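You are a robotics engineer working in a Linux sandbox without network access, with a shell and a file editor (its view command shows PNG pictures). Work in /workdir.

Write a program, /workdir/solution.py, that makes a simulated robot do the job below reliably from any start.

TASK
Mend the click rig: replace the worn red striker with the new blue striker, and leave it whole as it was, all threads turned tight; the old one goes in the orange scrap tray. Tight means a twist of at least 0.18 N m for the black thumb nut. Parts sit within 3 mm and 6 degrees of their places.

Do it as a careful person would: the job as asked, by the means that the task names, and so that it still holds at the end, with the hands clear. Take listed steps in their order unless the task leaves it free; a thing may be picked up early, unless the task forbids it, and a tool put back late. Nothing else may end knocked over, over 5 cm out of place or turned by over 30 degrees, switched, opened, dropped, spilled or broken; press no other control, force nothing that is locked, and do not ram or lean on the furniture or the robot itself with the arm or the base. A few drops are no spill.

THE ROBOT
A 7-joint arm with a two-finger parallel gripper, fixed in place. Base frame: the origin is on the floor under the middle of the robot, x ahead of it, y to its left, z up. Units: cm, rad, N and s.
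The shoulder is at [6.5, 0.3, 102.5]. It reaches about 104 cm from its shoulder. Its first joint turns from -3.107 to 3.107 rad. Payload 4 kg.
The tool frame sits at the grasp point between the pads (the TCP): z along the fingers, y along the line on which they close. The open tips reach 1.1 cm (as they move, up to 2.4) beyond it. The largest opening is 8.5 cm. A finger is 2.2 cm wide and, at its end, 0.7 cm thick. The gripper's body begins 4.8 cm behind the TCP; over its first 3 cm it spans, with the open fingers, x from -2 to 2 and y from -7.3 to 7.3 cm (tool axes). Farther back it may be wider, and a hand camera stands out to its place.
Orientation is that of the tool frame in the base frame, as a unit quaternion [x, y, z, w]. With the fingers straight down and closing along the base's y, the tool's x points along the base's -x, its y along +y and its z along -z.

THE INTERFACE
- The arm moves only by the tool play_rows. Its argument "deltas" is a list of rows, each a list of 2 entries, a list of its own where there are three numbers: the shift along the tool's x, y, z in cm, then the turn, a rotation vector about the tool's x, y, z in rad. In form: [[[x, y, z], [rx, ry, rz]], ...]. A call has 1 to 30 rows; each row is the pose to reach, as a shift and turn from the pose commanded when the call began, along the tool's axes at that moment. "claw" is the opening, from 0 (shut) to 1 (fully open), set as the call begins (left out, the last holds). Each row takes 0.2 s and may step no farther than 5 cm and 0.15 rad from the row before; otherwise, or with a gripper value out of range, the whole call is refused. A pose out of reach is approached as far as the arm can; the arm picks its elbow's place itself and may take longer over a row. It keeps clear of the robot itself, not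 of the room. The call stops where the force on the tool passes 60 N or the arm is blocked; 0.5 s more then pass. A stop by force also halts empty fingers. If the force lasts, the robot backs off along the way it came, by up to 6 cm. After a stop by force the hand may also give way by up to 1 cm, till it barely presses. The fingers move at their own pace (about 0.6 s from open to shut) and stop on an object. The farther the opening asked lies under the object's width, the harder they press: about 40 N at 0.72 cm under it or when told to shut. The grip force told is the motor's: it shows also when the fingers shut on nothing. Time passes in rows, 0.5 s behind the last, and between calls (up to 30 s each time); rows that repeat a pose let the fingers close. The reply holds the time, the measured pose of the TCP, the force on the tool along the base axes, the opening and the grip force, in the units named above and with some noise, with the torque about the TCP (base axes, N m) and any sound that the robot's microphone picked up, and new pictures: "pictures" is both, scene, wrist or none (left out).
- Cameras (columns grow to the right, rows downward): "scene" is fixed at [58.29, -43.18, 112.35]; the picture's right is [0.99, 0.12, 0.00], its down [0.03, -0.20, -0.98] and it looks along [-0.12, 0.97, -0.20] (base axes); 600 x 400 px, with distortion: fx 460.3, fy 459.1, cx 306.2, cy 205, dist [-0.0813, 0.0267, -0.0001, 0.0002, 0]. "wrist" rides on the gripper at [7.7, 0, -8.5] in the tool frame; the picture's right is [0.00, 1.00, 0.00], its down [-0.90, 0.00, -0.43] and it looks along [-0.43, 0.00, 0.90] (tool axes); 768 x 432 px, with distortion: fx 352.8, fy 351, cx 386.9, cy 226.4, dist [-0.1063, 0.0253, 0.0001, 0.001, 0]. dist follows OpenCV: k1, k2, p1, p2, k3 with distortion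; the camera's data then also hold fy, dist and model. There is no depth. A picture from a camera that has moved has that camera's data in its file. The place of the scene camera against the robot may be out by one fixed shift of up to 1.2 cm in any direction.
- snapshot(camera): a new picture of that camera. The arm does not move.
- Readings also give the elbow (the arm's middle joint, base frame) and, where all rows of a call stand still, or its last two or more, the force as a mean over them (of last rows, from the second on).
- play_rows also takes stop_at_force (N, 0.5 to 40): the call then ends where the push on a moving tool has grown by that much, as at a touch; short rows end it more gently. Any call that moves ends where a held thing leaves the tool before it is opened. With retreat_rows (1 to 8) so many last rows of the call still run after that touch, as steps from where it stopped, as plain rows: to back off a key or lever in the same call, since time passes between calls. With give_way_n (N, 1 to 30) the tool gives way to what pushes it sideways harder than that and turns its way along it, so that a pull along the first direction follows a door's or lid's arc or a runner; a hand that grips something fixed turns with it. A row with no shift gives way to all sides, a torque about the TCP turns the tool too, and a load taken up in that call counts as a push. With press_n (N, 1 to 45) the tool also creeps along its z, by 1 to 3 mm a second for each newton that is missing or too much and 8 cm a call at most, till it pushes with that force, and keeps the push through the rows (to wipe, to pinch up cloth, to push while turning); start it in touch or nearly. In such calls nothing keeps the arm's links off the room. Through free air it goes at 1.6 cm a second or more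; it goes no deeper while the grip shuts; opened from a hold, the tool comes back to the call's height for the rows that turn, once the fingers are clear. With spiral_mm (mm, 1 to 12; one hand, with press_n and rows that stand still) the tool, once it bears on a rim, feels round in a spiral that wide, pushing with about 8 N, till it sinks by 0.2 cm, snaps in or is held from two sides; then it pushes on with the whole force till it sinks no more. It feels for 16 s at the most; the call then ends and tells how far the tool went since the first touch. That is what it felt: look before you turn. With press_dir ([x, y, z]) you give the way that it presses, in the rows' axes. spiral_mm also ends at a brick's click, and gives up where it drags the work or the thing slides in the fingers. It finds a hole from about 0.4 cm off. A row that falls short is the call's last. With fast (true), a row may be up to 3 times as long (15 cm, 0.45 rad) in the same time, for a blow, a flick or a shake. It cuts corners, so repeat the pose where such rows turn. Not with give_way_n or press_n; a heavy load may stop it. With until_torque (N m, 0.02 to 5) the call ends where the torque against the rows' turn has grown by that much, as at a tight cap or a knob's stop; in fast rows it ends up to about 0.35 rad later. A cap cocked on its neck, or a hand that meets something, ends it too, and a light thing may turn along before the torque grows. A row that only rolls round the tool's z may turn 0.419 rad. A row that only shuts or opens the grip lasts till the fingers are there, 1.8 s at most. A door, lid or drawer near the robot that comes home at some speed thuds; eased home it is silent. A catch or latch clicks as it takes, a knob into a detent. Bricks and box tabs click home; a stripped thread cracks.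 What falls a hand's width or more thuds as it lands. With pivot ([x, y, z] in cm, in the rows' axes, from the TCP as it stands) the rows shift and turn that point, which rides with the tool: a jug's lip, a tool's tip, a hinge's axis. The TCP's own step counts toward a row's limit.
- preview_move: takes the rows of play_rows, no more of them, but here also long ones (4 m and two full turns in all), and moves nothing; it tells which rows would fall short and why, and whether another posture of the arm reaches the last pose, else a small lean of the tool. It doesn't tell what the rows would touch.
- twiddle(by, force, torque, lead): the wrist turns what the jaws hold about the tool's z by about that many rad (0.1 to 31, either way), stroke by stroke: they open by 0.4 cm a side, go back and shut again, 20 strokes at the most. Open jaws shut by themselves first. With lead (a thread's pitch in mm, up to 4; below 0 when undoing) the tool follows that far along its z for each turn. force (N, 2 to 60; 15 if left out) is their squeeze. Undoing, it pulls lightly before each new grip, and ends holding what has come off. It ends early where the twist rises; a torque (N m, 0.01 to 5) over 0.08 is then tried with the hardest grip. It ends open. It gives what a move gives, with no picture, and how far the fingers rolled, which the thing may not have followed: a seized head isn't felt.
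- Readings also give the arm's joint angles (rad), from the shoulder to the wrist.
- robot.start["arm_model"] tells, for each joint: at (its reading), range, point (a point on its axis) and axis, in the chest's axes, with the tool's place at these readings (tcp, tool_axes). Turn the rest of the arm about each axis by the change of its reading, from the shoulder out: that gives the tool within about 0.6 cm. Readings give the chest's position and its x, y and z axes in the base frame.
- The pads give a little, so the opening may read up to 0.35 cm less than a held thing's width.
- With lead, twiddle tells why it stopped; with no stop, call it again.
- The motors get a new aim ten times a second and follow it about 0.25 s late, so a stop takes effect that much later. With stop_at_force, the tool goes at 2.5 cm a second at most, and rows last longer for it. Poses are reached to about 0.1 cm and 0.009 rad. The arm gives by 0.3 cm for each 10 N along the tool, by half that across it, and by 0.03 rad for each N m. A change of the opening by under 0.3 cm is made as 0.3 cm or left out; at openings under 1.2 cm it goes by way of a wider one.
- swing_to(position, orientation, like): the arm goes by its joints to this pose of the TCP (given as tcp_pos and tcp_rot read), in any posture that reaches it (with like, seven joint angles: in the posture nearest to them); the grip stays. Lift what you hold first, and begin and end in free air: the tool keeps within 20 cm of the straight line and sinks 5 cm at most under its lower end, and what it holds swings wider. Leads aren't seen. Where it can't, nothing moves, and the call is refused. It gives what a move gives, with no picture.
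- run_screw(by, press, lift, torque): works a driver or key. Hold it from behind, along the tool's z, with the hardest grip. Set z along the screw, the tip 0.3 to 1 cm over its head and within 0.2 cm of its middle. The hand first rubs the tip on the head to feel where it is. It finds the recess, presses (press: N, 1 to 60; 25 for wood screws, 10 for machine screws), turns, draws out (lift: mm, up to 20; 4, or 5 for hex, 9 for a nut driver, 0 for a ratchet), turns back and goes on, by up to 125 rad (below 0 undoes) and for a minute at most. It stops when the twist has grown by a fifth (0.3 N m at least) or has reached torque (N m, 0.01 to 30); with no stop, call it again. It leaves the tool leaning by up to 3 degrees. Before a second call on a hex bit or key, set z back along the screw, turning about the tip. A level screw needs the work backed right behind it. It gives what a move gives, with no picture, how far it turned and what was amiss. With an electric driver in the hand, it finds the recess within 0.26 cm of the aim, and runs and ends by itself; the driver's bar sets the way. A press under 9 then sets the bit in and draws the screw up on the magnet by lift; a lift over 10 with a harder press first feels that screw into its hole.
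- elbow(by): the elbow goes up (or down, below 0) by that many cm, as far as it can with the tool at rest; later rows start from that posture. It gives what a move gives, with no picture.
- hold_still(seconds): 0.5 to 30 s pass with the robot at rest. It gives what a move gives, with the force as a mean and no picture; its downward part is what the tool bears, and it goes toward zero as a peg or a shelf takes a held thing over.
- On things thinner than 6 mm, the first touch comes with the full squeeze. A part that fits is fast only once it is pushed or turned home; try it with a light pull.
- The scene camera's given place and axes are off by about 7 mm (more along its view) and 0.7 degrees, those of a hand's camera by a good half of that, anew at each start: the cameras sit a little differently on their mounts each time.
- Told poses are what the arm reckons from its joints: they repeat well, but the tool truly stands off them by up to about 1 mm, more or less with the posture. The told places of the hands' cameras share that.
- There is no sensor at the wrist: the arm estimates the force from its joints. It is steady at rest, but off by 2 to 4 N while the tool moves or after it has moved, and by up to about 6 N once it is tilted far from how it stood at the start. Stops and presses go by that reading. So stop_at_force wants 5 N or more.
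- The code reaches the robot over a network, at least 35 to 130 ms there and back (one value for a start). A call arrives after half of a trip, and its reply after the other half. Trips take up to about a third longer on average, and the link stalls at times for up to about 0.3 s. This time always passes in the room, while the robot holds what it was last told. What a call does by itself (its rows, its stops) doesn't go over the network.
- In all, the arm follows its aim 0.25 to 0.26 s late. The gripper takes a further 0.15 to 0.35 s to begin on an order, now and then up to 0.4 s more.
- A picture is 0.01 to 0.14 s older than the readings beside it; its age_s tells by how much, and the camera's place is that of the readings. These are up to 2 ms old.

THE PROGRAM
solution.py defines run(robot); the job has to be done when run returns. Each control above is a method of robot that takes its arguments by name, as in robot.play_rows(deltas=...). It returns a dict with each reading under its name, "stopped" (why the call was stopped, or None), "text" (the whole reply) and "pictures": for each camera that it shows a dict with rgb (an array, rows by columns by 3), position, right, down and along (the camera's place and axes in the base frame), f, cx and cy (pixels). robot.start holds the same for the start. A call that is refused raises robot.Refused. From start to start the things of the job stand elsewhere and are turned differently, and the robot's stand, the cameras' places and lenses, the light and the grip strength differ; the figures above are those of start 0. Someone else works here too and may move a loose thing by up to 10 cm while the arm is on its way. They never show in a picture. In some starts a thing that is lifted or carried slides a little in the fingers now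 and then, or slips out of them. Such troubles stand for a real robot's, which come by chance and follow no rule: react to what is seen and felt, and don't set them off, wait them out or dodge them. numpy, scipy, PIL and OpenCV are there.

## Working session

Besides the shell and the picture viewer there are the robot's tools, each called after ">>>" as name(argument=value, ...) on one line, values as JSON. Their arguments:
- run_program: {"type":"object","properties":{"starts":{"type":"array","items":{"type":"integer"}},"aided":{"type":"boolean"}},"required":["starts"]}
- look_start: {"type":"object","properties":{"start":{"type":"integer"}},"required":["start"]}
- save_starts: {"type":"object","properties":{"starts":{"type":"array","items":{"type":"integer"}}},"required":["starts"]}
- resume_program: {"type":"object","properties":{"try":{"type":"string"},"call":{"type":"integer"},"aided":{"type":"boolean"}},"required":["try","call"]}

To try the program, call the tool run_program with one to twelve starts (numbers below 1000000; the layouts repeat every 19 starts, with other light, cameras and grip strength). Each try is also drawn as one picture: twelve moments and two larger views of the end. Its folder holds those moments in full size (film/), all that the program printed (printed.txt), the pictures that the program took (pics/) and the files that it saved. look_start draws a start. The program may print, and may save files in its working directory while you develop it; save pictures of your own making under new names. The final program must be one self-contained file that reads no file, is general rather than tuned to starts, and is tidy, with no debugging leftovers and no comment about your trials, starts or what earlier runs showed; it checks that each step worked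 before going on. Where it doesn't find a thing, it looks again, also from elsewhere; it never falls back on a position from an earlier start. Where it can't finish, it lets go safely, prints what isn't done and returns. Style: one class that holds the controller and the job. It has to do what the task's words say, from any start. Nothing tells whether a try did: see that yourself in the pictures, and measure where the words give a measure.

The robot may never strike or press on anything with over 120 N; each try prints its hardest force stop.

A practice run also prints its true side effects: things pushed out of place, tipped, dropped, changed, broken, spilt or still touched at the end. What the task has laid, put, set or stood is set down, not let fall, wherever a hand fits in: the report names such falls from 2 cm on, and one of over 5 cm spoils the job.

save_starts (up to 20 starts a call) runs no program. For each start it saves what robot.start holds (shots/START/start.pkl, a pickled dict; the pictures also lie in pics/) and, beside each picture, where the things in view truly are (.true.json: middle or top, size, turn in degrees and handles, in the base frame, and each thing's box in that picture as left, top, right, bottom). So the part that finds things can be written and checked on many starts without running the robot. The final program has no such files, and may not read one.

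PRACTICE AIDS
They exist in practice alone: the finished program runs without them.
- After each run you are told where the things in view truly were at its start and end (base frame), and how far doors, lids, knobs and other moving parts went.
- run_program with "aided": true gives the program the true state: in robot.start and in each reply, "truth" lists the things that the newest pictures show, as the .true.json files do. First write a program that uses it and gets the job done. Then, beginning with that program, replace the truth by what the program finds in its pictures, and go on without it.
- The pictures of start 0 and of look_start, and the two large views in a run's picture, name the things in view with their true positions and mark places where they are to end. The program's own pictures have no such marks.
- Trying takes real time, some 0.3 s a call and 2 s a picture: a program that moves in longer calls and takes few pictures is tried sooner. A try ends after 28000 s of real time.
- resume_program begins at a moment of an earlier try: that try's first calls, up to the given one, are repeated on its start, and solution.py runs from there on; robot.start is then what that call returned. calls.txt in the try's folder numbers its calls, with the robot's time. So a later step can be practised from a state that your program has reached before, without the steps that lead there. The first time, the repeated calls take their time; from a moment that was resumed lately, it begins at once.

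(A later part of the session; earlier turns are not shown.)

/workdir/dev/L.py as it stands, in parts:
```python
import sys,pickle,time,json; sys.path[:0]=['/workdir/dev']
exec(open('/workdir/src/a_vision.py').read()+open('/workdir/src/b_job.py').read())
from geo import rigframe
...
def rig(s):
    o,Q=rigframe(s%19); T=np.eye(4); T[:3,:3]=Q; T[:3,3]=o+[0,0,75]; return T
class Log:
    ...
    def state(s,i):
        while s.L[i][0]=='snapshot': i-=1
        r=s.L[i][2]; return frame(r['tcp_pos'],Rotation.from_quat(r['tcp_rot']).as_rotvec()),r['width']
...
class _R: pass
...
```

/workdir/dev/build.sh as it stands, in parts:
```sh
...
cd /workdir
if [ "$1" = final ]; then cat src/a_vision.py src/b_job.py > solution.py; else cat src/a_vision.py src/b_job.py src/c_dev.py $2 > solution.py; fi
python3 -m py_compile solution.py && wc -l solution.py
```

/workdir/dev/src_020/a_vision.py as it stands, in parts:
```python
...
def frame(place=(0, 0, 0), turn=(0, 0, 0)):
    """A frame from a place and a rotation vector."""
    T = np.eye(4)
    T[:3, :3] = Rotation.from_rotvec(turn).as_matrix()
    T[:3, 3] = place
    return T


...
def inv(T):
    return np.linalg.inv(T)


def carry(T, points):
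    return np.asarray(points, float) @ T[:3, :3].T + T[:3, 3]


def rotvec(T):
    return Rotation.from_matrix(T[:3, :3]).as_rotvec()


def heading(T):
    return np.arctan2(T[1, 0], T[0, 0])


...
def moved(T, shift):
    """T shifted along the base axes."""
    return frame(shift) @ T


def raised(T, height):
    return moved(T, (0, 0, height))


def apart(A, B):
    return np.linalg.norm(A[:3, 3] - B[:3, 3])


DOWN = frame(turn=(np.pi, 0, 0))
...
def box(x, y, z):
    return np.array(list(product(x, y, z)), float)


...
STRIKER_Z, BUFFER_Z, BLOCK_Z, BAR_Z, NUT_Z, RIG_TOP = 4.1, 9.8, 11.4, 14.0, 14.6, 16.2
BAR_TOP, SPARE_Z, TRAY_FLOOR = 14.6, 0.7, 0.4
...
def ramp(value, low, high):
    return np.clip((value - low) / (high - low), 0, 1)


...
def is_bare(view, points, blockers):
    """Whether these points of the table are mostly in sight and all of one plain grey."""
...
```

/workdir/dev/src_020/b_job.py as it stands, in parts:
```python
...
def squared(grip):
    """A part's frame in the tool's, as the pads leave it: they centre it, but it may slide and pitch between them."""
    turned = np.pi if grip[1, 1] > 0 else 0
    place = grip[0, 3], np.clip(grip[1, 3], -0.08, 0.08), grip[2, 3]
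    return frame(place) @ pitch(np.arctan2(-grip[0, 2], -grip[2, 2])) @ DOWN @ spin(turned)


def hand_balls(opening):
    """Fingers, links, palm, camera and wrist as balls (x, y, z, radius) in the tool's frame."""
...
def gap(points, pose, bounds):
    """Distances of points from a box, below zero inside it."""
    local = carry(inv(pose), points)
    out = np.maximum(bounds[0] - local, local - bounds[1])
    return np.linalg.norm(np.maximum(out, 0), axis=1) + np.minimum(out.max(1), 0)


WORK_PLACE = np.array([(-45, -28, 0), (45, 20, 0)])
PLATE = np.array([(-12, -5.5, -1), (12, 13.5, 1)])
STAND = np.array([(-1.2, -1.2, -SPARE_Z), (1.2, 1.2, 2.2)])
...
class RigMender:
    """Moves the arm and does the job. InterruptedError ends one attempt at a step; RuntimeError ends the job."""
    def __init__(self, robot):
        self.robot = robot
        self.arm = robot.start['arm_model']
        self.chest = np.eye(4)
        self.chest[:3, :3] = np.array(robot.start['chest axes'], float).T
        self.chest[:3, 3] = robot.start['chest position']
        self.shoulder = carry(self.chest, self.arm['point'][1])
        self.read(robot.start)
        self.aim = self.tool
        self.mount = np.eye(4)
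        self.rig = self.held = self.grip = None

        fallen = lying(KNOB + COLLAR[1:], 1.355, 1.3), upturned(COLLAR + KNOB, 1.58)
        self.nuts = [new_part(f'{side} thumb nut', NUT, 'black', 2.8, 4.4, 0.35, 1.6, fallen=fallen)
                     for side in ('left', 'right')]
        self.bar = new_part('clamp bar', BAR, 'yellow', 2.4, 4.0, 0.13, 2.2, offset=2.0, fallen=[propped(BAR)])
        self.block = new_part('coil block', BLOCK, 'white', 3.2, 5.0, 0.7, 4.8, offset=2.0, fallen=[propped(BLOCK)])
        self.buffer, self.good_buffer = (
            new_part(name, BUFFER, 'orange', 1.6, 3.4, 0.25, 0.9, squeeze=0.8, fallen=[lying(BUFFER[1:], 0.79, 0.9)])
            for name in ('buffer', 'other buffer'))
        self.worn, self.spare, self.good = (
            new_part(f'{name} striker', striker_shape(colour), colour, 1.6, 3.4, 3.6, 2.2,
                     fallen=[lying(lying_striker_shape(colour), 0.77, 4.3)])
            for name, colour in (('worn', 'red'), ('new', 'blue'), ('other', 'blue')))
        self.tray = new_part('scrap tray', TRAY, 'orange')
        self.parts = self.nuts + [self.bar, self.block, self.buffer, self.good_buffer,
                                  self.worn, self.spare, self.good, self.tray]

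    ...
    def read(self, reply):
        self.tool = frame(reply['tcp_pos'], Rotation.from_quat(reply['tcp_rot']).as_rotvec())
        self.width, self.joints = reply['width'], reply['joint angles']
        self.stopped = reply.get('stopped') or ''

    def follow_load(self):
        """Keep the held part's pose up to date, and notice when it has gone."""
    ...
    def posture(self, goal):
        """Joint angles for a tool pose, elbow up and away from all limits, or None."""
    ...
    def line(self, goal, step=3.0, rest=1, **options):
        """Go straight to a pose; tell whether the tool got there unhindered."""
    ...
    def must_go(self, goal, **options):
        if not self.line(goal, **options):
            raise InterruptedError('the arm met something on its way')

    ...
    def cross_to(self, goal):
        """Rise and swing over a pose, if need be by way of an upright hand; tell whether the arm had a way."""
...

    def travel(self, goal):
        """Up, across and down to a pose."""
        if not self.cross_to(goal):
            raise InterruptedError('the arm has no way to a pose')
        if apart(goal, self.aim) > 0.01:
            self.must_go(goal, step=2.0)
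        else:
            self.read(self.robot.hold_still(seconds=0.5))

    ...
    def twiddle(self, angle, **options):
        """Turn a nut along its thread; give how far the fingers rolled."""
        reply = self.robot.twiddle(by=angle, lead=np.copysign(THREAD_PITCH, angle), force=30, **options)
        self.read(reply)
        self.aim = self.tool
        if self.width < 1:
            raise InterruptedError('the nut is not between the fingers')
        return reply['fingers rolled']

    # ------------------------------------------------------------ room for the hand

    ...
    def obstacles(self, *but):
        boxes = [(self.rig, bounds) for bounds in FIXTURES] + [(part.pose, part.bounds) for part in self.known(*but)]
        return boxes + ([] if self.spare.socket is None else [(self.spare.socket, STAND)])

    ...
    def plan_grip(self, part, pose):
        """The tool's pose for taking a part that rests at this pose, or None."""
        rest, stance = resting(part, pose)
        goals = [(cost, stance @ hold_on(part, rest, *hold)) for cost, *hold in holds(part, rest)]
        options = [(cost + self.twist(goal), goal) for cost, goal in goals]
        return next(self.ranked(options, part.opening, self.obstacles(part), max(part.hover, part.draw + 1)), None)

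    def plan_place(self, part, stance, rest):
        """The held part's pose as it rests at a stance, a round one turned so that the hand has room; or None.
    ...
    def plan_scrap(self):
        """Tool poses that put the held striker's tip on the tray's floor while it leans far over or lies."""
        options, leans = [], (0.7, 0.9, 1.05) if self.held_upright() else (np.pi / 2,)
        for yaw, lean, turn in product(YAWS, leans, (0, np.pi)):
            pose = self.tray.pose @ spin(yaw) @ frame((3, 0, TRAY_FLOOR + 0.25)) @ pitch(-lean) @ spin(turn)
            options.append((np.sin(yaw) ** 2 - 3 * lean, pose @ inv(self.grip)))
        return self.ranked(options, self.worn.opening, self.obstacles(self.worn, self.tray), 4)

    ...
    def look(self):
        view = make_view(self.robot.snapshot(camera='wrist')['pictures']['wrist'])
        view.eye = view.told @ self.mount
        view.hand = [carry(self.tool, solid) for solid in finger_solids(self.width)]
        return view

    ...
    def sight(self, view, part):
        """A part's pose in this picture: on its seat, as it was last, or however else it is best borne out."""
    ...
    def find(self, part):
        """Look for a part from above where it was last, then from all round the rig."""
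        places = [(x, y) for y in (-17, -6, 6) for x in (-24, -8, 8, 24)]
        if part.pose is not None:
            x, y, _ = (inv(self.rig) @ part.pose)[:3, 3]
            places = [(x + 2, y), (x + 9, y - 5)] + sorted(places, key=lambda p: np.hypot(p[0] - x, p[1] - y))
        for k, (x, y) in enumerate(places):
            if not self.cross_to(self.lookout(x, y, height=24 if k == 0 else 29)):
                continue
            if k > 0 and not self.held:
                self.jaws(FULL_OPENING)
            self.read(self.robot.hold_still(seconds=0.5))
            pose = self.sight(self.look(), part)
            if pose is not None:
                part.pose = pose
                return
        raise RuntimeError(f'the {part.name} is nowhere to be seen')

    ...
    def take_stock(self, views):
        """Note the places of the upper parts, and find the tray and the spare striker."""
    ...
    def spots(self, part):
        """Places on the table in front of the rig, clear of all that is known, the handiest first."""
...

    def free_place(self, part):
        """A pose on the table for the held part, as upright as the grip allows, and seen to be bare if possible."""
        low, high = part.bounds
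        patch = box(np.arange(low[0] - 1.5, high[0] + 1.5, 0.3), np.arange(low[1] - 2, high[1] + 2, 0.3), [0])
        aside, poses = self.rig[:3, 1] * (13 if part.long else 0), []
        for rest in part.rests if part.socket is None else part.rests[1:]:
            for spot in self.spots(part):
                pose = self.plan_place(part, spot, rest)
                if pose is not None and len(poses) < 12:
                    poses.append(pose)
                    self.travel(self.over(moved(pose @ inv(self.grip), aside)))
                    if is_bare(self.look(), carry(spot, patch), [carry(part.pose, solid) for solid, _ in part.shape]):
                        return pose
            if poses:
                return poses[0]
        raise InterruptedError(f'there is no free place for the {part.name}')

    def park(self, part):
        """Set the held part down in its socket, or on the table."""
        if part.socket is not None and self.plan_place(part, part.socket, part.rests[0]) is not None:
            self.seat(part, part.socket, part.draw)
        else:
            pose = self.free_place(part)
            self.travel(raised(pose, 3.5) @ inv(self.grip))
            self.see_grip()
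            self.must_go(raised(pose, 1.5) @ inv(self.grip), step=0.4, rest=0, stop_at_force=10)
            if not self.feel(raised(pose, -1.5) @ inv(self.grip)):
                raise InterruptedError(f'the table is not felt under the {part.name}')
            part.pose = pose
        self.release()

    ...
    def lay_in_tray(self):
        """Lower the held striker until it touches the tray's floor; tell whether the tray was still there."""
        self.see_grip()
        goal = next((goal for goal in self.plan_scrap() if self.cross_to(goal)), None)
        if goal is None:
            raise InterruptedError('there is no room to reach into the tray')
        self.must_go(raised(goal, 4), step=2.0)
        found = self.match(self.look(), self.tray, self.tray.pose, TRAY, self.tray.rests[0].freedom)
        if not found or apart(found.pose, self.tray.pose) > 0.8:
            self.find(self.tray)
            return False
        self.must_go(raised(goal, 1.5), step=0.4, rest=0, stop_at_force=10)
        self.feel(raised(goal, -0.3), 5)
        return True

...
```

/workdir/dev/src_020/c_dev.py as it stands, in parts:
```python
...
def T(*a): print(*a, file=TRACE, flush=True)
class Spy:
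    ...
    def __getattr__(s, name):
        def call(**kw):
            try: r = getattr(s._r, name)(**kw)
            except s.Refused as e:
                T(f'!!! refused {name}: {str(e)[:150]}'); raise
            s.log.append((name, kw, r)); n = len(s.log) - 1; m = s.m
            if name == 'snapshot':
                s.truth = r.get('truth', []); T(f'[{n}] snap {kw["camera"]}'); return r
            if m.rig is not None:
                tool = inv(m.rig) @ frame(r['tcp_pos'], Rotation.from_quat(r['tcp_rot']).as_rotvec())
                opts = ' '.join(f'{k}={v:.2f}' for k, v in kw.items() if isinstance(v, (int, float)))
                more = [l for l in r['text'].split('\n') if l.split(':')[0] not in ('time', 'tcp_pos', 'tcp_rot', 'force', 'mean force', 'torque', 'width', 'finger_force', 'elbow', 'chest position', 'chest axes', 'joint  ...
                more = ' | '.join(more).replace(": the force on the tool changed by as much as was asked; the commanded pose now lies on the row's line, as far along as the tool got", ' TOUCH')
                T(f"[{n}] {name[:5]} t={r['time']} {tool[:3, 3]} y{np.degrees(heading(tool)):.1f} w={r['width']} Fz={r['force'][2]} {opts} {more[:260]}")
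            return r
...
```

```bash
cd /workdir && python3 - <<'E'
p='src/b_job.py'; s=open(p).read()
def rep(a,b):
    global s
    assert s.count(a)==1,(s.count(a),a); s=s.replace(a,b)
rep('''WORK_PLACE = np.array([(-45, -28, 0), (45, 20, 0)])
''','''def clear_heights(poses, balls, boxes):
    """The least height of each tool pose at which its balls pass all boxes 2 cm aside or 1 cm above."""
    points, radii = np.array([carry(pose, balls[:, :3]) for pose in poses]), balls[:, 3]
    flat, lifts = points.reshape(-1, 3).copy(), []
    for pose, bounds in boxes:
        levels = carry(pose, box(*np.transpose(bounds)))[:, 2]
        flat[:, 2] = levels.mean()
        near = gap(flat, pose, bounds).reshape(len(poses), -1) < radii + 2
        lifts.append(np.where(near, levels.max() + 1 + radii - points[..., 2], -np.inf).max(1))
    return np.array(poses)[:, 2, 3] + np.max(lifts, axis=0)


WORK_PLACE = np.array([(-45, -28, 0), (45, 20, 0)])
CLUTTER = np.array([(-90, -90, 0), (90, 90, 2.5)])
''')
rep('''    def travel(self, goal):
        """Up, across and down to a pose."""
        if not self.cross_to(goal):
''','''    def low_way(self, goal, lane):
        """Tool poses, a row apart, from over this pose to over another, as low as hand and load can pass.

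        Its middle half keeps in front of the lane, a y in the rig's frame.
        """
        shares, turn = np.linspace(0, 1, 41), rotvec(inv(self.aim) @ goal)

        def poses(track):
            return [moved(self.aim @ frame(turn=turn * share), place - self.aim[:3, 3]) for *place, share in track]

        track = np.c_[np.linspace(self.aim[:3, 3], goal[:3, 3], len(shares)), shares]
        behind = np.maximum(carry(inv(self.rig), track[:, :3])[:, 1] - lane, 0)
        track[:, :3] -= np.outer(behind * ramp(np.abs(shares - 0.5), 0.5, 0.25), self.rig[:3, 1])
        load = carry(self.grip, box(*np.linspace(*self.held.bounds, 5).T))
        balls = np.r_[hand_balls(self.width), np.c_[load, np.zeros(len(load))]]
        heights = clear_heights(poses(track), balls, self.obstacles(self.held) + [(self.rig, CLUTTER)])
        heights[[0, -1]] = np.maximum(heights[[0, -1]], track[[0, -1], 2])
        run = np.r_[0, np.cumsum(np.linalg.norm(np.diff(track[:, :2], axis=0), axis=1))]
        track[:, 2] = (heights - 2.5 * np.abs(run[:, None] - run)).max(1)
        steps = np.diff(track, axis=0)
        rows = np.maximum(np.linalg.norm(steps[:, :3], axis=1) / 2, steps[:, 3] * np.linalg.norm(turn) / 0.12)
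        rows = np.r_[0, np.cumsum(rows)]
        marks = np.linspace(0, rows[-1], int(rows[-1]) + 2)
        return poses(np.transpose([np.interp(marks, rows, column) for column in track.T]))

    def glide(self, goal):
        """Carry the held part low to a pose, straight or round the rig's front; tell whether the arm got there."""
        way = min((self.low_way(goal, lane) for lane in (np.inf, -7.5)),
                  key=lambda way: sum(pose[2, 3] - self.rig[2, 3] for pose in way))
        if apart(way[0], self.aim) > 0.3:
            self.must_go(way[0], step=2.0, rest=0)
        rows = [[(inv(self.aim) @ pose)[:3, 3].tolist(), rotvec(inv(self.aim) @ pose).tolist()] for pose in way[1:]]
        if len(rows) >= 30 or 'would fall short' in self.robot.preview_move(deltas=rows):
            return False
        self.read(self.robot.play_rows(deltas=rows + rows[-1:]))
        self.aim = self.tool if self.stopped else way[-1]
        self.follow_load()
        return not self.stopped and (apart(goal, self.aim) < 0.01 or self.line(goal, step=2.0))

    def travel(self, goal):
        """Go to a pose: with a load by a low way if there is one, else up, across and down."""
        if self.held and self.glide(goal):
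            return
        if not self.cross_to(goal):
''')
rep('''        """Turn a nut along its thread; give how far the fingers rolled."""
        reply =''','''        """Turn a nut along its thread; give how far the fingers rolled.

        If earlier strokes have left the elbow swung far out, the open hand first comes down on the nut anew.
        """
        if abs(self.joints[2]) > 1.3 and self.width > 3.5:
            goal = frame(self.aim[:3, 3], (0, 0, heading(self.rig))) @ DOWN
            self.travel(raised(goal, 3))
            self.must_go(goal, step=0.4, stop_at_force=10)
        reply =''')
rep('''            pose = self.sight(self.look(), part)
            if pose is not None:
                part.pose = pose
                return
''','''            self.overview = self.look()
            pose = self.sight(self.overview, part)
            if pose is not None:
                part.pose = pose
                return
''')
rep("self.rig = self.held = self.grip = None","self.rig = self.held = self.grip = self.overview = None")
old=s[s.index("    def free_place(self, part):"):s.index("    def park(self, part):")]
rep(old,'''    def looks_bare(self, part, spot, pose):
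        """Whether a spot is bare: seen from just above, or before a long part was taken, as that hides too much."""
        low, high = part.bounds
        patch = carry(spot, box(np.arange(low[0] - 1.5, high[0] + 1.5, 0.3),
                                np.arange(low[1] - 2, high[1] + 2, 0.3), [0]))
        if part.long:
            return is_bare(self.overview, patch, [])
        self.travel(raised(pose, 3.5) @ inv(self.grip))
        return is_bare(self.look(), patch, [carry(part.pose, solid) for solid, _ in part.shape])

    def free_place(self, part):
        """A pose on the table for the held part, as upright as the grip allows, and seen to be bare if possible."""
        poses = []
        for rest in part.rests if part.socket is None else part.rests[1:]:
            for spot in self.spots(part):
                pose = self.plan_place(part, spot, rest)
                if pose is not None and len(poses) < 12:
                    poses.append(pose)
                    if self.looks_bare(part, spot, pose):
                        return pose
            if poses:
                return poses[0]
        raise InterruptedError(f'there is no free place for the {part.name}')

''')
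rep("goal = next((goal for goal in self.plan_scrap() if self.cross_to(goal)), None)","goal = next((goal for goal in self.plan_scrap() if self.glide(raised(goal, 4)) or self.cross_to(goal)), None)")
open(p,'w').write(s)
E
dev/build.sh final; awk 'length>120{print FILENAME": "FNR": "length}' src/a_vision.py src/b_job.py
cat > dev/t13.py <<'E'
# offline: the low ways for a whole job, with true clearances along them
exec(open('/workdir/dev/L.py').read())
import sys
class Fake:
    def __init__(s,m): s.m=m
    def preview_move(s,deltas): return {}
    def play_rows(s,deltas,**k):
        m=s.m; P=[m.aim]+[m.aim@frame(a,b) for a,b in deltas]
        st=max(apart(a,b) for a,b in zip(P,P[1:])); ro=max(np.linalg.norm(rotvec(inv(a)@b)) for a,b in zip(P,P[1:])); assert st<=5 and ro<=0.15,(st,ro)
        s.track+=P[1:]+[P[-1]]*3; T=P[-1]
        return dict(tcp_pos=T[:3,3],tcp_rot=Rotation.from_matrix(T[:3,:3]).as_quat(),width=m.width,**{'joint angles':m.posture(T) if m.posture(T) is not None else m.joints})
def lagged(track,tau=0.25):
    x=track[0]; out=[]
    for a,b in zip(track,track[1:]):
        w=inv(a)@b
        for k in (0.25,0.5,0.75,1):
            c=a@frame(w[:3,3]*k,rotvec(w)*k); e=inv(x)@c; g=1-np.exp(-0.05/tau); x=x@frame(e[:3,3]*g,rotvec(e)*g); out.append(x)
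    return out
def job(s,show):
    r=_R(); r.start=pickle.load(open(f'/workdir/shots/{s}/start.pkl','rb')); m=RigMender(r); m.rig=rig(s); f=m.robot=Fake(m)
    m.find=lambda p:None; m.sight=lambda v,p:None
    m.take_stock([]); m.tray.pose=m.rig@frame((-26,4,0)); m.spare.pose=m.spare.socket=m.rig@frame((22,4,SPARE_Z))
    out=[]
    def grab(part,lift):
        g=m.plan_grip(part,part.pose); m.held=part; m.grip=squared(inv(g)@part.pose); m.aim=m.tool=raised(g,lift); m.width=part.width; m.joints=m.posture(g); m.stopped=''; m.follow_load()
    def go(part,goal,pose):
        f.track=[m.aim]; t=time.time(); ok=m.glide(goal); t=time.time()-t; L=lagged(f.track)
        load=carry(m.grip,box(*np.linspace(*part.bounds,12).T)); balls=np.r_[hand_balls(m.width),np.c_[load,np.zeros(len(load))]]
        room=[min((gap(carry(T,balls[:,:3]),*b)-balls[:,3]).min() for b in m.obstacles(part)) for T in L]
        Q=np.array([(inv(m.rig)@T@m.grip)[:3,3] for T in f.track])
        out.append(f'{min(room[8:]):.1f}{"" if ok else "!"}')
        if show: print(f'{part.name:16s} ok={ok} {t:.2f}s room {room[0]:.1f}/{min(room[8:]):.1f} n{len(Q)}',' '.join(f'{x:.0f},{y:.0f},{z:.0f}' for x,y,z in Q[::3]))
        part.pose=pose; m.held=None
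    def off(part):
        grab(part,part.draw+1); pose=next(p for p in (m.plan_place(part,x,part.rests[0]) for x in m.spots(part)) if p is not None); go(part,raised(pose,3.5)@inv(m.grip),pose)
    def on(part,lift=1):
        grab(part,lift); pose=m.plan_place(part,part.home,part.rests[0]); go(part,raised(pose,part.draw+2.5)@inv(m.grip),part.home)
    for p in m.nuts+[m.bar,m.block]: off(p)
    for part,x,z in ((m.worn,-1.6,STRIKER_Z),(m.buffer,-1.6,BUFFER_Z),(m.good,1.6,STRIKER_Z),(m.good_buffer,1.6,BUFFER_Z)): part.pose=part.home=m.rig@frame((x,0,z))
    m.worn.socket=m.spare.home=m.worn.home; m.buffer.spot=m.worn.spot=m.spare.spot=(-15,-11.5)
    off(m.buffer); grab(m.worn,3.2); go(m.worn,raised(next(m.plan_scrap()),4),None)
    on(m.spare,3.2)
    for p in (m.buffer,m.block,m.bar,*m.nuts): on(p)
    return out
print(job(1,True))
for s in (0,3,4,12): print(s,' '.join(job(s,False)))
E
time python3 dev/t13.py
```

```text
1320 solution.py
left thumb nut   ok=True 0.05s room 1.4/1.0 n20 -9,0,17 -11,-5,16 -12,-7,10 -14,-7,5 -19,-8,3 -24,-12,4 -24,-12,4
right thumb nut  ok=True 0.04s room 1.4/1.1 n18 9,-0,17 10,-5,16 11,-7,10 14,-7,6 17,-10,3 18,-11,4
clamp bar        ok=True 0.05s room 1.0/0.5 n19 0,-0,17 0,-4,15 0,-7,10 0,-10,5 0,-15,4 0,-18,4 0,-18,4
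coil block       ok=True 0.04s room 1.0/1.0 n16 0,0,17 0,-4,15 0,-7,10 0,-9,5 0,-11,4 0,-11,4
buffer           ok=True 0.09s room 1.0/1.2 n27 -2,0,12 -2,0,12 -3,-3,12 -4,-6,7 -7,-7,4 -12,-9,4 -15,-11,4 -15,-11,4 -15,-11,4
worn striker     ok=True 0.07s room 1.1/1.1 n33 -2,-0,7 -2,-0,12 -2,-0,12 -3,-2,7 -5,-5,10 -6,-6,4 -11,-6,4 -16,-5,4 -20,-1,4 -23,4,4 -24,6,5
new striker      ok=True 0.06s room 1.0/0.7 n32 22,4,4 20,-1,4 17,-6,4 12,-8,4 6,-8,4 3,-6,6 2,-4,11 -2,-0,12 -2,-0,12 -2,0,9 -2,0,9
buffer           ok=True 0.06s room 1.0/1.1 n23 -15,-11,1 -15,-11,4 -14,-10,4 -9,-8,4 -4,-7,5 -3,-4,10 -2,-0,13 -2,-0,13
coil block       ok=True 0.06s room 1.1/0.7 n21 0,-12,1 0,-12,4 0,-10,4 0,-7,9 0,-5,14 -0,-1,17 -0,-0,19
clamp bar        ok=True 0.06s room 1.1/0.6 n25 0,-18,1 0,-18,4 0,-17,4 0,-11,4 0,-8,8 0,-6,13 0,-3,16 0,0,19 0,0,19
left thumb nut   ok=True 0.06s room 1.4/0.8 n25 -24,-12,1 -24,-12,3 -22,-10,3 -18,-7,3 -16,-5,8 -14,-4,14 -11,-2,17 -9,0,19 -9,0,19
right thumb nut  ok=True 0.06s room 1.4/0.8 n23 18,-12,1 18,-12,3 17,-10,3 15,-7,7 13,-6,12 12,-3,17 9,-0,19 9,-0,19
['1.0', '1.1', '0.5', '1.0', '1.2', '1.1', '0.7', '1.1', '0.7', '0.6', '0.8', '0.8']
0 1.0 1.1 0.5 1.0 1.2 1.1 0.7 1.1 0.7 0.6 0.8 0.8
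3 1.0 1.1 0.5 1.0 1.2 1.1 0.8 1.1 0.7 0.6 0.8 0.8
4 1.0 1.1 0.5 1.0 1.2 1.1 0.6 1.1 0.7 0.6 0.8 0.8
12 1.0 1.1 0.5 1.0 1.2 1.1 0.7 1.1 0.7 0.6 0.8 0.8
real	0m24.840s
user	0m24.807s
sys	0m0.072s
```

```bash
cd /workdir && python3 - <<'E'
p='src/b_job.py'; s=open(p).read()
def rep(a,b):
    global s
    assert s.count(a)==1,(s.count(a),a); s=s.replace(a,b)
rep('''        run = np.r_[0, np.cumsum(np.linalg.norm(np.diff(track[:, :2]''','''        heights = np.minimum(np.maximum.accumulate(heights), np.maximum.accumulate(heights[::-1])[::-1])
        run = np.r_[0, np.cumsum(np.linalg.norm(np.diff(track[:, :2]''')
rep('''        Its middle half keeps in front of the lane, a y in the rig's frame.
''','''        The way has one hump with sloping sides. Its middle half keeps in front of the lane, a y in the rig's frame.
''')
rep('''        if self.held and self.glide(goal):
''','''        if self.held and (np.allclose(goal, self.aim, atol=0.01) or self.glide(goal)):
''')
open(p,'w').write(s)
p='src/c_dev.py'; s=open(p).read()
rep('''            s.log.append((name, kw, r))''','''            if name == 'preview_move':
                s.log.append((name, kw, {**s.log[-1][2], **r})); T(f'[{len(s.log) - 1}] preview {len(kw["deltas"])} {r["text"][:170]}'); return r
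            s.log.append((name, kw, r))''')
open(p,'w').write(s)
E
sed -i "s/while s.L\[i\]\[0\]=='snapshot': i-=1/while s.L[i][0] in ('snapshot','preview_move'): i-=1/" dev/L.py
python3 dev/t13.py | tail -12 | cut -c1-170; dev/build.sh dev; awk 'length>120{print FILENAME": "FNR": "length}' src/a_vision.py src/b_job.py; rm -rf dev/src_022; cp -r src dev/src_022
```

```text
worn striker     ok=True 0.07s room 1.1/1.1 n32 -2,-0,7 -2,-0,12 -2,-0,12 -4,-3,10 -6,-5,7 -8,-7,4 -13,-6,4 -18,-5,4 -21,1,4 -24,6,5 -24,6,5
new striker      ok=True 0.06s room 1.0/0.7 n31 22,4,4 19,-1,4 17,-7,4 11,-8,4 5,-8,4 3,-5,7 1,-3,12 -2,-0,12 -2,-0,12 -2,0,9 -2,0,9
buffer           ok=True 0.07s room 1.0/1.1 n23 -15,-11,1 -15,-11,4 -14,-10,4 -9,-8,4 -4,-7,5 -3,-4,10 -2,-0,13 -2,-0,13
coil block       ok=True 0.06s room 1.1/0.7 n21 0,-12,1 0,-12,4 0,-10,4 0,-7,9 0,-5,14 -0,-1,17 -0,-0,19
clamp bar        ok=True 0.07s room 1.1/0.6 n25 0,-18,1 0,-18,4 0,-17,4 0,-11,4 0,-8,8 0,-6,13 0,-3,16 0,0,19 0,0,19
left thumb nut   ok=True 0.06s room 1.4/0.8 n25 -24,-12,1 -24,-12,3 -22,-10,3 -18,-7,3 -16,-5,8 -14,-4,14 -11,-2,17 -9,0,19 -9,0,19
right thumb nut  ok=True 0.06s room 1.4/0.8 n23 18,-12,1 18,-12,3 17,-10,3 15,-7,7 13,-6,12 12,-3,17 9,-0,19 9,-0,19
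['1.1', '1.0', '0.5', '1.0', '1.2', '1.1', '0.7', '1.1', '0.7', '0.6', '0.8', '0.8']
0 1.1 1.0 0.5 1.0 1.2 1.1 0.7 1.1 0.7 0.6 0.8 0.8
3 1.1 1.0 0.5 1.0 1.2 1.1 0.8 1.1 0.7 0.6 0.8 0.8
4 1.1 1.0 0.5 1.0 1.2 1.1 0.6 1.1 0.7 0.6 0.8 0.8
12 1.1 1.0 0.5 1.0 1.2 1.1 0.7 1.1 0.7 0.6 0.8 0.8
1400 solution.py
```

>>> run_program(starts=[513,516,517,523,525,527,529,531])

```text
start 513: the program ran to its end; ended at 1340 s after 344 calls; force stops 0; side effects: none; picture: runs/022_start513/film.png
truly, at the start (base frame, cm): new blue striker middle [71.8, 17.3, 79.0], turned -45.0 degrees; blue striker middle [54.5, 28.9, 82.4], turned -45.0 degrees; orange buffer middle [52.3, 31.2, 85.5], turned -45.0 degrees; orange buffer middle [54.5, 28.9, 85.5], turned -45.0 degrees; white coil block middle [53.4, 30.1, 87.7], turned -45.0 degrees; yellow clamp bar middle [53.4, 30.1, 89.3], turned -45.0 degrees; black thumb nut middle [47.2, 36.3, 90.4], turned -45.0 degrees; black thumb nut middle [59.6, 23.8, 90.4], turned -45.0 degrees; worn red striker middle [52.3, 31.2, 82.4], turned -45.0 degrees; orange scrap tray top [37.8, 51.3, 75.4], turned -45.0 degrees; left mouse button middle [55.9, 30.0, 78.9], turned to -0.0 degrees (shut 0.0, open 1.0); yellow speed button middle [55.8, 32.4, 79.6], slid to -0.0 (shut 0.0, open 0.1); right mouse button middle [53.3, 32.5, 78.9], turned to -0.0 degrees (shut 0.0, open 1.0); finished mouse middle [56.5, 33.1, 78.1], turned -45.0 degrees
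truly, at the end (base frame, cm): new blue striker middle [52.3, 31.2, 82.4], turned -37.0 degrees; blue striker middle [54.5, 28.9, 82.4], turned -45.0 degrees; orange buffer middle [52.3, 31.1, 85.5], turned -66.0 degrees; orange buffer middle [54.5, 28.9, 85.5], turned -45.0 degrees; white coil block middle [53.5, 30.1, 87.7], turned -45.0 degrees; yellow clamp bar middle [53.4, 30.1, 89.3], turned -45.0 degrees; black thumb nut middle [47.2, 36.3, 90.4], turned 26.0 degrees; black thumb nut middle [59.6, 23.8, 90.4], turned -15.0 degrees; worn red striker middle [36.7, 51.7, 76.2], turned 89.0 degrees; orange scrap tray top [37.8, 51.3, 75.4], turned -45.0 degrees; right mouse button middle [53.3, 32.5, 78.9], turned to -0.0 degrees (shut 0.0, open 1.0); left mouse button middle [55.9, 30.0, 78.9], turned to -0.0 degrees (shut 0.0, open 1.0); finished mouse middle [56.5, 33.1, 78.1], turned -45.0 degrees; white palm cover middle [59.2, 35.9, 78.6], turned -45.0 degrees; orange scrap tray middle [37.8, 51.3, 76.2], turned -45.0 degrees
truly, parts that move: left mouse button turns from 0 (shut) to 1 (open) degrees: -0 at the start, -0 to -0 on the way, -0 at the end; yellow speed button slides from 0 (shut) to 1 (open) mm: -0 at the start, -0 to -0 on the way, -0 at the end; right mouse button turns from 0 (shut) to 1 (open) degrees: -0 at the start, -0 to -0 on the way, -0 at the end; yellow thumb button slides from 0 (shut) to 1 (open) mm: -0 at the start, -0 to -0 on the way, -0 at the end; scroll wheel turns from 0 (shut) to 360 (open) degrees: -0 at the start, -0 to -0 on the way, -0 at the end
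trying again: the clamp bar slipped out of the fingers
the rig is mended and the worn striker lies in the tray

start 516: the program ran to its end; ended at 1298 s after 315 calls; force stops 0; side effects: none; picture: runs/022_start516/film.png
truly, at the start (base frame, cm): new blue striker middle [68.0, -43.5, 79.0], turned -90.0 degrees; blue striker middle [64.0, -23.1, 82.4], turned -90.0 degrees; orange buffer middle [64.0, -19.9, 85.5], turned -90.0 degrees; orange buffer middle [64.0, -23.1, 85.5], turned -90.0 degrees; white coil block middle [64.0, -21.5, 87.7], turned -90.0 degrees; yellow clamp bar middle [64.0, -21.5, 89.3], turned -90.0 degrees; black thumb nut middle [64.0, -12.7, 90.4], turned -90.0 degrees; black thumb nut middle [64.0, -30.3, 90.4], turned -90.0 degrees; worn red striker middle [64.0, -19.9, 82.4], turned -90.0 degrees; orange scrap tray top [68.0, 4.5, 75.4], turned -90.0 degrees; left mouse button middle [65.7, -23.3, 78.9], turned to -0.0 degrees (shut 0.0, open 1.0); right mouse button middle [65.7, -19.7, 78.9], turned to -0.0 degrees (shut 0.0, open 1.0); yellow speed button middle [67.4, -21.5, 79.6], slid to -0.0 (shut 0.0, open 0.1)
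truly, at the end (base frame, cm): new blue striker middle [64.0, -19.9, 82.4], turned -60.0 degrees; blue striker middle [64.0, -23.1, 82.4], turned -90.0 degrees; orange buffer middle [64.0, -19.9, 85.5], turned -90.0 degrees; orange buffer middle [64.0, -23.1, 85.5], turned -90.0 degrees; white coil block middle [64.1, -21.5, 87.7], turned -90.0 degrees; yellow clamp bar middle [64.0, -21.5, 89.3], turned -90.0 degrees; black thumb nut middle [64.0, -12.7, 90.4], turned -28.0 degrees; black thumb nut middle [64.0, -30.3, 90.4], turned -75.0 degrees; worn red striker middle [67.4, 5.5, 76.2], turned 46.0 degrees; orange scrap tray top [68.0, 4.5, 75.4], turned -90.0 degrees; right mouse button middle [65.7, -19.7, 78.9], turned to -0.0 degrees (shut 0.0, open 1.0); left mouse button middle [65.7, -23.3, 78.9], turned to -0.0 degrees (shut 0.0, open 1.0); finished mouse middle [68.4, -21.5, 78.1], turned -90.0 degrees; white palm cover middle [72.2, -21.5, 78.6], turned -90.0 degrees; orange scrap tray middle [68.0, 4.5, 76.2], turned -90.0 degrees
truly, parts that move: left mouse button turns from 0 (shut) to 1 (open) degrees: -0 at the start, -0 to -0 on the way, -0 at the end; right mouse button turns from 0 (shut) to 1 (open) degrees: -0 at the start, -0 to -0 on the way, -0 at the end; yellow speed button slides from 0 (shut) to 1 (open) mm: -0 at the start, -0 to -0 on the way, -0 at the end; yellow thumb button slides from 0 (shut) to 1 (open) mm: -0 at the start, -0 to -0 on the way, -0 at the end; scroll wheel turns from 0 (shut) to 360 (open) degrees: -0 at the start, -0 to -0 on the way, -0 at the end
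the rig is mended and the worn striker lies in the tray

start 517: the program ran to its end; ended at 1329 s after 357 calls; force stops 0; side effects: none; picture: runs/022_start517/film.png
truly, at the start (base frame, cm): new blue striker middle [48.5, 63.0, 79.0], turned 0.0 degrees; blue striker middle [28.1, 59.0, 82.4], turned 0.0 degrees; orange buffer middle [24.9, 59.0, 85.5], turned 0.0 degrees; orange buffer middle [28.1, 59.0, 85.5], turned 0.0 degrees; white coil block middle [26.5, 59.0, 87.7], turned 0.0 degrees; yellow clamp bar middle [26.5, 59.0, 89.3], turned 0.0 degrees; black thumb nut middle [17.7, 59.0, 90.4], turned 0.0 degrees; black thumb nut middle [35.3, 59.0, 90.4], turned 0.0 degrees; worn red striker middle [24.9, 59.0, 82.4], turned 0.0 degrees; orange scrap tray top [0.5, 63.0, 75.4], turned 0.0 degrees
truly, at the end (base frame, cm): new blue striker middle [24.9, 59.0, 82.4], turned 15.0 degrees; blue striker middle [28.1, 59.0, 82.4], turned 0.0 degrees; orange buffer middle [24.9, 59.0, 85.5], turned -13.0 degrees; orange buffer middle [28.1, 59.0, 85.5], turned 0.0 degrees; white coil block middle [26.6, 59.0, 87.7], turned 0.0 degrees; yellow clamp bar middle [26.4, 59.0, 89.3], turned 0.0 degrees; black thumb nut middle [17.7, 59.0, 90.4], turned 66.0 degrees; black thumb nut middle [35.3, 59.0, 90.4], turned -53.0 degrees; worn red striker middle [-0.4, 62.4, 76.2], turned 141.0 degrees; left mouse button middle [28.3, 60.7, 78.9], turned to -0.0 degrees (shut 0.0, open 1.0); right mouse button middle [24.7, 60.7, 78.9], turned to -0.0 degrees (shut 0.0, open 1.0); finished mouse middle [26.5, 63.3, 78.1], turned 0.0 degrees; white palm cover middle [26.5, 67.2, 78.6], turned 0.0 degrees; orange scrap tray middle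 [0.5, 63.0, 76.2], turned 0.0 degrees
truly, parts that move: left mouse button turns from 0 (shut) to 1 (open) degrees: -0 at the start, -0 to -0 on the way, -0 at the end; right mouse button turns from 0 (shut) to 1 (open) degrees: -0 at the start, -0 to -0 on the way, -0 at the end; yellow speed button slides from 0 (shut) to 1 (open) mm: -0 at the start, -0 to -0 on the way, -0 at the end; yellow thumb button slides from 0 (shut) to 1 (open) mm: -0 at the start, -0 to -0 on the way, -0 at the end; scroll wheel turns from 0 (shut) to 360 (open) degrees: -0 at the start, -0 to -0 on the way, -0 at the end
trying again: the buffer is no longer where it was seen
trying again: the right thumb nut slipped out of the fingers
the rig is mended and the worn striker lies in the tray

start 523: the program ran to its end; ended at 1291 s after 323 calls; force stops 0; side effects: none; picture: runs/022_start523/film.png
truly, at the start (base frame, cm): new blue striker middle [64.7, 31.5, 79.0], turned -45.0 degrees; blue striker middle [47.4, 43.1, 82.4], turned -45.0 degrees; orange buffer middle [45.2, 45.3, 85.5], turned -45.0 degrees; orange buffer middle [47.4, 43.1, 85.5], turned -45.0 degrees; white coil block middle [46.3, 44.2, 87.7], turned -45.0 degrees; yellow clamp bar middle [46.3, 44.2, 89.3], turned -45.0 degrees; black thumb nut middle [40.1, 50.4, 90.4], turned -45.0 degrees; black thumb nut middle [52.5, 38.0, 90.4], turned -45.0 degrees; worn red striker middle [45.2, 45.3, 82.4], turned -45.0 degrees; orange scrap tray top [34.6, 58.5, 75.4], turned -125.0 degrees
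truly, at the end (base frame, cm): new blue striker middle [45.2, 45.3, 82.4], turned -45.0 degrees; blue striker middle [47.4, 43.1, 82.4], turned -45.0 degrees; orange buffer middle [45.2, 45.3, 85.5], turned -45.0 degrees; orange buffer middle [47.4, 43.1, 85.5], turned -45.0 degrees; white coil block middle [46.4, 44.2, 87.7], turned -45.0 degrees; yellow clamp bar middle [46.3, 44.2, 89.3], turned -45.0 degrees; black thumb nut middle [40.1, 50.4, 90.4], turned 56.0 degrees; black thumb nut middle [52.5, 38.0, 90.4], turned 3.0 degrees; worn red striker middle [33.5, 58.3, 76.2], turned 133.0 degrees; orange scrap tray top [34.6, 58.5, 75.4], turned -125.0 degrees; scroll wheel middle [47.0, 44.8, 78.6], turned to -0.0 degrees (shut 0.0, open 360.0); right mouse button middle [46.2, 46.7, 78.9], turned to -0.0 degrees (shut 0.0, open 1.0); left mouse button middle [48.8, 44.1, 78.9], turned to -0.0 degrees (shut 0.0, open 1.0); finished mouse middle [49.4, 47.3, 78.1], turned -45.0 degrees; white palm cover middle [52.1, 50.0, 78.6], turned -45.0 degrees; orange scrap tray middle [34.6, 58.5, 76.2], turned -125.0 degrees
truly, parts that move: scroll wheel turns from 0 (shut) to 360 (open) degrees: -0 at the start, -0 to -0 on the way, -0 at the end; left mouse button turns from 0 (shut) to 1 (open) degrees: -0 at the start, -0 to -0 on the way, -0 at the end; right mouse button turns from 0 (shut) to 1 (open) degrees: -0 at the start, -0 to -0 on the way, -0 at the end; yellow speed button slides from 0 (shut) to 1 (open) mm: -0 at the start, -0 to -0 on the way, -0 at the end; yellow thumb button slides from 0 (shut) to 1 (open) mm: -0 at the start, -0 to -0 on the way, -0 at the end
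the rig is mended and the worn striker lies in the tray

start 525: the program ran to its end; ended at 1294 s after 315 calls; force stops 0; side effects: none; picture: runs/022_start525/film.png
truly, at the start (base frame, cm): new blue striker middle [68.2, 20.9, 79.0], turned -45.0 degrees; blue striker middle [51.0, 32.5, 82.4], turned -45.0 degrees; orange buffer middle [48.7, 34.7, 85.5], turned -45.0 degrees; orange buffer middle [51.0, 32.5, 85.5], turned -45.0 degrees; white coil block middle [49.9, 33.6, 87.7], turned -45.0 degrees; yellow clamp bar middle [49.9, 33.6, 89.3], turned -45.0 degrees; black thumb nut middle [43.6, 39.8, 90.4], turned -45.0 degrees; black thumb nut middle [56.1, 27.4, 90.4], turned -45.0 degrees; worn red striker middle [48.7, 34.7, 82.4], turned -45.0 degrees; orange scrap tray top [34.3, 54.8, 75.4], turned -45.0 degrees
truly, at the end (base frame, cm): new blue striker middle [48.7, 34.7, 82.4], turned -45.0 degrees; blue striker middle [51.0, 32.5, 82.4], turned -45.0 degrees; orange buffer middle [48.7, 34.7, 85.5], turned -45.0 degrees; orange buffer middle [51.0, 32.5, 85.5], turned -45.0 degrees; white coil block middle [49.9, 33.6, 87.7], turned -45.0 degrees; yellow clamp bar middle [49.9, 33.6, 89.3], turned -45.0 degrees; black thumb nut middle [43.6, 39.8, 90.4], turned 34.0 degrees; black thumb nut middle [56.1, 27.4, 90.4], turned -13.0 degrees; worn red striker middle [33.1, 54.7, 76.2], turned -89.0 degrees; orange scrap tray top [34.3, 54.8, 75.4], turned -45.0 degrees; right mouse button middle [49.8, 36.1, 78.9], turned to -0.0 degrees (shut 0.0, open 1.0); left mouse button middle [52.3, 33.5, 78.9], turned to -0.0 degrees (shut 0.0, open 1.0); finished mouse middle [52.9, 36.7, 78.1], turned -45.0 degrees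; white palm cover middle [55.7, 39.4, 78.6], turned -45.0 degrees; orange scrap tray middle [34.3, 54.8, 76.2], turned -45.0 degrees
truly, parts that move: left mouse button turns from 0 (shut) to 1 (open) degrees: -0 at the start, -0 to -0 on the way, -0 at the end; right mouse button turns from 0 (shut) to 1 (open) degrees: -0 at the start, -0 to -0 on the way, -0 at the end; yellow speed button slides from 0 (shut) to 1 (open) mm: -0 at the start, -0 to -0 on the way, -0 at the end; yellow thumb button slides from 0 (shut) to 1 (open) mm: -0 at the start, -0 to -0 on the way, -0 at the end; scroll wheel turns from 0 (shut) to 360 (open) degrees: -0 at the start, -0 to -0 on the way, -0 at the end
the rig is mended and the worn striker lies in the tray

start 527: the program ran to its end; ended at 1310 s after 319 calls; force stops 0; side effects: none; picture: runs/022_start527/film.png
truly, at the start (base frame, cm): new blue striker middle [58.0, -33.5, 79.0], turned -90.0 degrees; blue striker middle [54.0, -13.1, 82.4], turned -90.0 degrees; orange buffer middle [54.0, -9.9, 85.5], turned -90.0 degrees; orange buffer middle [54.0, -13.1, 85.5], turned -90.0 degrees; white coil block middle [54.0, -11.5, 87.7], turned -90.0 degrees; yellow clamp bar middle [54.0, -11.5, 89.3], turned -90.0 degrees; black thumb nut middle [54.0, -2.7, 90.4], turned -90.0 degrees; black thumb nut middle [54.0, -20.3, 90.4], turned -90.0 degrees; worn red striker middle [54.0, -9.9, 82.4], turned -90.0 degrees; orange scrap tray top [53.4, 6.4, 75.4], turned -16.0 degrees
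truly, at the end (base frame, cm): new blue striker middle [54.0, -9.9, 82.4], turned -90.0 degrees; blue striker middle [54.0, -13.1, 82.4], turned -90.0 degrees; orange buffer middle [54.0, -9.9, 85.5], turned -90.0 degrees; orange buffer middle [54.0, -13.1, 85.5], turned -90.0 degrees; white coil block middle [54.1, -11.5, 87.7], turned -90.0 degrees; yellow clamp bar middle [54.1, -11.5, 89.3], turned -90.0 degrees; black thumb nut middle [54.0, -2.7, 90.4], turned -14.0 degrees; black thumb nut middle [54.0, -20.3, 90.4], turned -79.0 degrees; worn red striker middle [53.0, 7.4, 76.2], turned -152.0 degrees; orange scrap tray top [53.4, 6.3, 75.4], turned -16.0 degrees; left mouse button middle [55.7, -13.3, 78.9], turned to -0.0 degrees (shut 0.0, open 1.0); right mouse button middle [55.7, -9.7, 78.9], turned to -0.0 degrees (shut 0.0, open 1.0); finished mouse middle [58.4, -11.5, 78.1], turned -90.0 degrees; white palm cover middle [62.2, -11.5, 78.6], turned -90.0 degrees; orange scrap tray middle [53.4, 6.3, 76.2], turned -16.0 degrees
truly, parts that move: left mouse button turns from 0 (shut) to 1 (open) degrees: -0 at the start, -0 to -0 on the way, -0 at the end; right mouse button turns from 0 (shut) to 1 (open) degrees: -0 at the start, -0 to -0 on the way, -0 at the end; yellow speed button slides from 0 (shut) to 1 (open) mm: -0 at the start, -0 to -0 on the way, -0 at the end; yellow thumb button slides from 0 (shut) to 1 (open) mm: -0 at the start, -0 to -0 on the way, -0 at the end; scroll wheel turns from 0 (shut) to 360 (open) degrees: -0 at the start, -0 to -0 on the way, -0 at the end
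the rig is mended and the worn striker lies in the tray

start 529: the program ran to its end; ended at 1291 s after 315 calls; force stops 0; side effects: none; picture: runs/022_start529/film.png
truly, at the start (base frame, cm): new blue striker middle [20.9, -75.3, 79.0], turned -135.0 degrees; blue striker middle [32.5, -58.1, 82.4], turned -135.0 degrees; orange buffer middle [34.7, -55.8, 85.5], turned -135.0 degrees; orange buffer middle [32.5, -58.1, 85.5], turned -135.0 degrees; white coil block middle [33.6, -56.9, 87.7], turned -135.0 degrees; yellow clamp bar middle [33.6, -56.9, 89.3], turned -135.0 degrees; black thumb nut middle [39.8, -50.7, 90.4], turned -135.0 degrees; black thumb nut middle [27.4, -63.1, 90.4], turned -135.0 degrees; worn red striker middle [34.7, -55.8, 82.4], turned -135.0 degrees; orange scrap tray top [54.8, -41.4, 75.4], turned -135.0 degrees
truly, at the end (base frame, cm): new blue striker middle [34.7, -55.8, 82.4], turned -120.0 degrees; blue striker middle [32.5, -58.1, 82.4], turned -135.0 degrees; orange buffer middle [34.7, -55.8, 85.5], turned -135.0 degrees; orange buffer middle [32.5, -58.1, 85.5], turned -135.0 degrees; white coil block middle [33.6, -57.0, 87.7], turned -135.0 degrees; yellow clamp bar middle [33.6, -57.0, 89.3], turned -135.0 degrees; black thumb nut middle [39.8, -50.7, 90.4], turned -79.0 degrees; black thumb nut middle [27.4, -63.1, 90.4], turned -120.0 degrees; worn red striker middle [55.1, -40.5, 76.2], turned 0.0 degrees; left mouse button middle [33.5, -59.4, 78.9], turned to -0.0 degrees (shut 0.0, open 1.0); right mouse button middle [36.1, -56.8, 78.9], turned to -0.0 degrees (shut 0.0, open 1.0); finished mouse middle [36.7, -60.0, 78.1], turned -135.0 degrees; white palm cover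 middle [39.4, -62.7, 78.6], turned -135.0 degrees; orange scrap tray middle [54.8, -41.4, 76.2], turned -135.0 degrees
truly, parts that move: left mouse button turns from 0 (shut) to 1 (open) degrees: -0 at the start, -0 to -0 on the way, -0 at the end; right mouse button turns from 0 (shut) to 1 (open) degrees: -0 at the start, -0 to -0 on the way, -0 at the end; yellow speed button slides from 0 (shut) to 1 (open) mm: -0 at the start, -0 to -0 on the way, -0 at the end; yellow thumb button slides from 0 (shut) to 1 (open) mm: -0 at the start, -0 to -0 on the way, -0 at the end; scroll wheel turns from 0 (shut) to 360 (open) degrees: -0 at the start, -0 to -0 on the way, -0 at the end
the rig is mended and the worn striker lies in the tray

start 531: the program ran to its end; ended at 1296 s after 315 calls; force stops 0; side effects: none; picture: runs/022_start531/film.png
truly, at the start (base frame, cm): new blue striker middle [48.5, 63.0, 79.0], turned 0.0 degrees; blue striker middle [28.1, 59.0, 82.4], turned 0.0 degrees; orange buffer middle [24.9, 59.0, 85.5], turned 0.0 degrees; orange buffer middle [28.1, 59.0, 85.5], turned 0.0 degrees; white coil block middle [26.5, 59.0, 87.7], turned 0.0 degrees; yellow clamp bar middle [26.5, 59.0, 89.3], turned 0.0 degrees; black thumb nut middle [17.7, 59.0, 90.4], turned 0.0 degrees; black thumb nut middle [35.3, 59.0, 90.4], turned 0.0 degrees; worn red striker middle [24.9, 59.0, 82.4], turned 0.0 degrees; orange scrap tray top [0.5, 63.0, 75.4], turned 0.0 degrees
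truly, at the end (base frame, cm): new blue striker middle [24.9, 59.0, 82.4], turned 15.0 degrees; blue striker middle [28.1, 59.0, 82.4], turned 0.0 degrees; orange buffer middle [25.0, 59.1, 85.5], turned 0.0 degrees; orange buffer middle [28.1, 59.0, 85.5], turned 0.0 degrees; white coil block middle [26.6, 59.0, 87.7], turned 0.0 degrees; yellow clamp bar middle [26.6, 59.0, 89.3], turned 0.0 degrees; black thumb nut middle [17.7, 59.0, 90.4], turned 58.0 degrees; black thumb nut middle [35.3, 59.0, 90.4], turned 14.0 degrees; worn red striker middle [-0.4, 62.3, 76.2], turned -46.0 degrees; orange scrap tray top [0.5, 63.0, 75.4], turned 0.0 degrees; left mouse button middle [28.3, 60.7, 78.9], turned to -0.0 degrees (shut 0.0, open 1.0); right mouse button middle [24.7, 60.7, 78.9], turned to -0.0 degrees (shut 0.0, open 1.0); finished mouse middle [26.5, 63.3, 78.1], turned 0.0 degrees; white palm cover middle [26.5, 67.2, 78.6], turned 0.0 degrees; orange scrap tray middle [0.5, 63.0, 76.2], turned 0.0 degrees; leaflet middle [29.9, 88.9, 88.3], turned -1.0 degrees
truly, parts that move: left mouse button turns from 0 (shut) to 1 (open) degrees: -0 at the start, -0 to -0 on the way, -0 at the end; yellow speed button slides from 0 (shut) to 1 (open) mm: -0 at the start, -0 to -0 on the way, -0 at the end; right mouse button turns from 0 (shut) to 1 (open) degrees: -0 at the start, -0 to -0 on the way, -0 at the end; yellow thumb button slides from 0 (shut) to 1 (open) mm: -0 at the start, -0 to -0 on the way, -0 at the end; scroll wheel turns from 0 (shut) to 360 (open) degrees: -0 at the start, -0 to -0 on the way, -0 at the end
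the rig is mended and the worn striker lies in the tray
```

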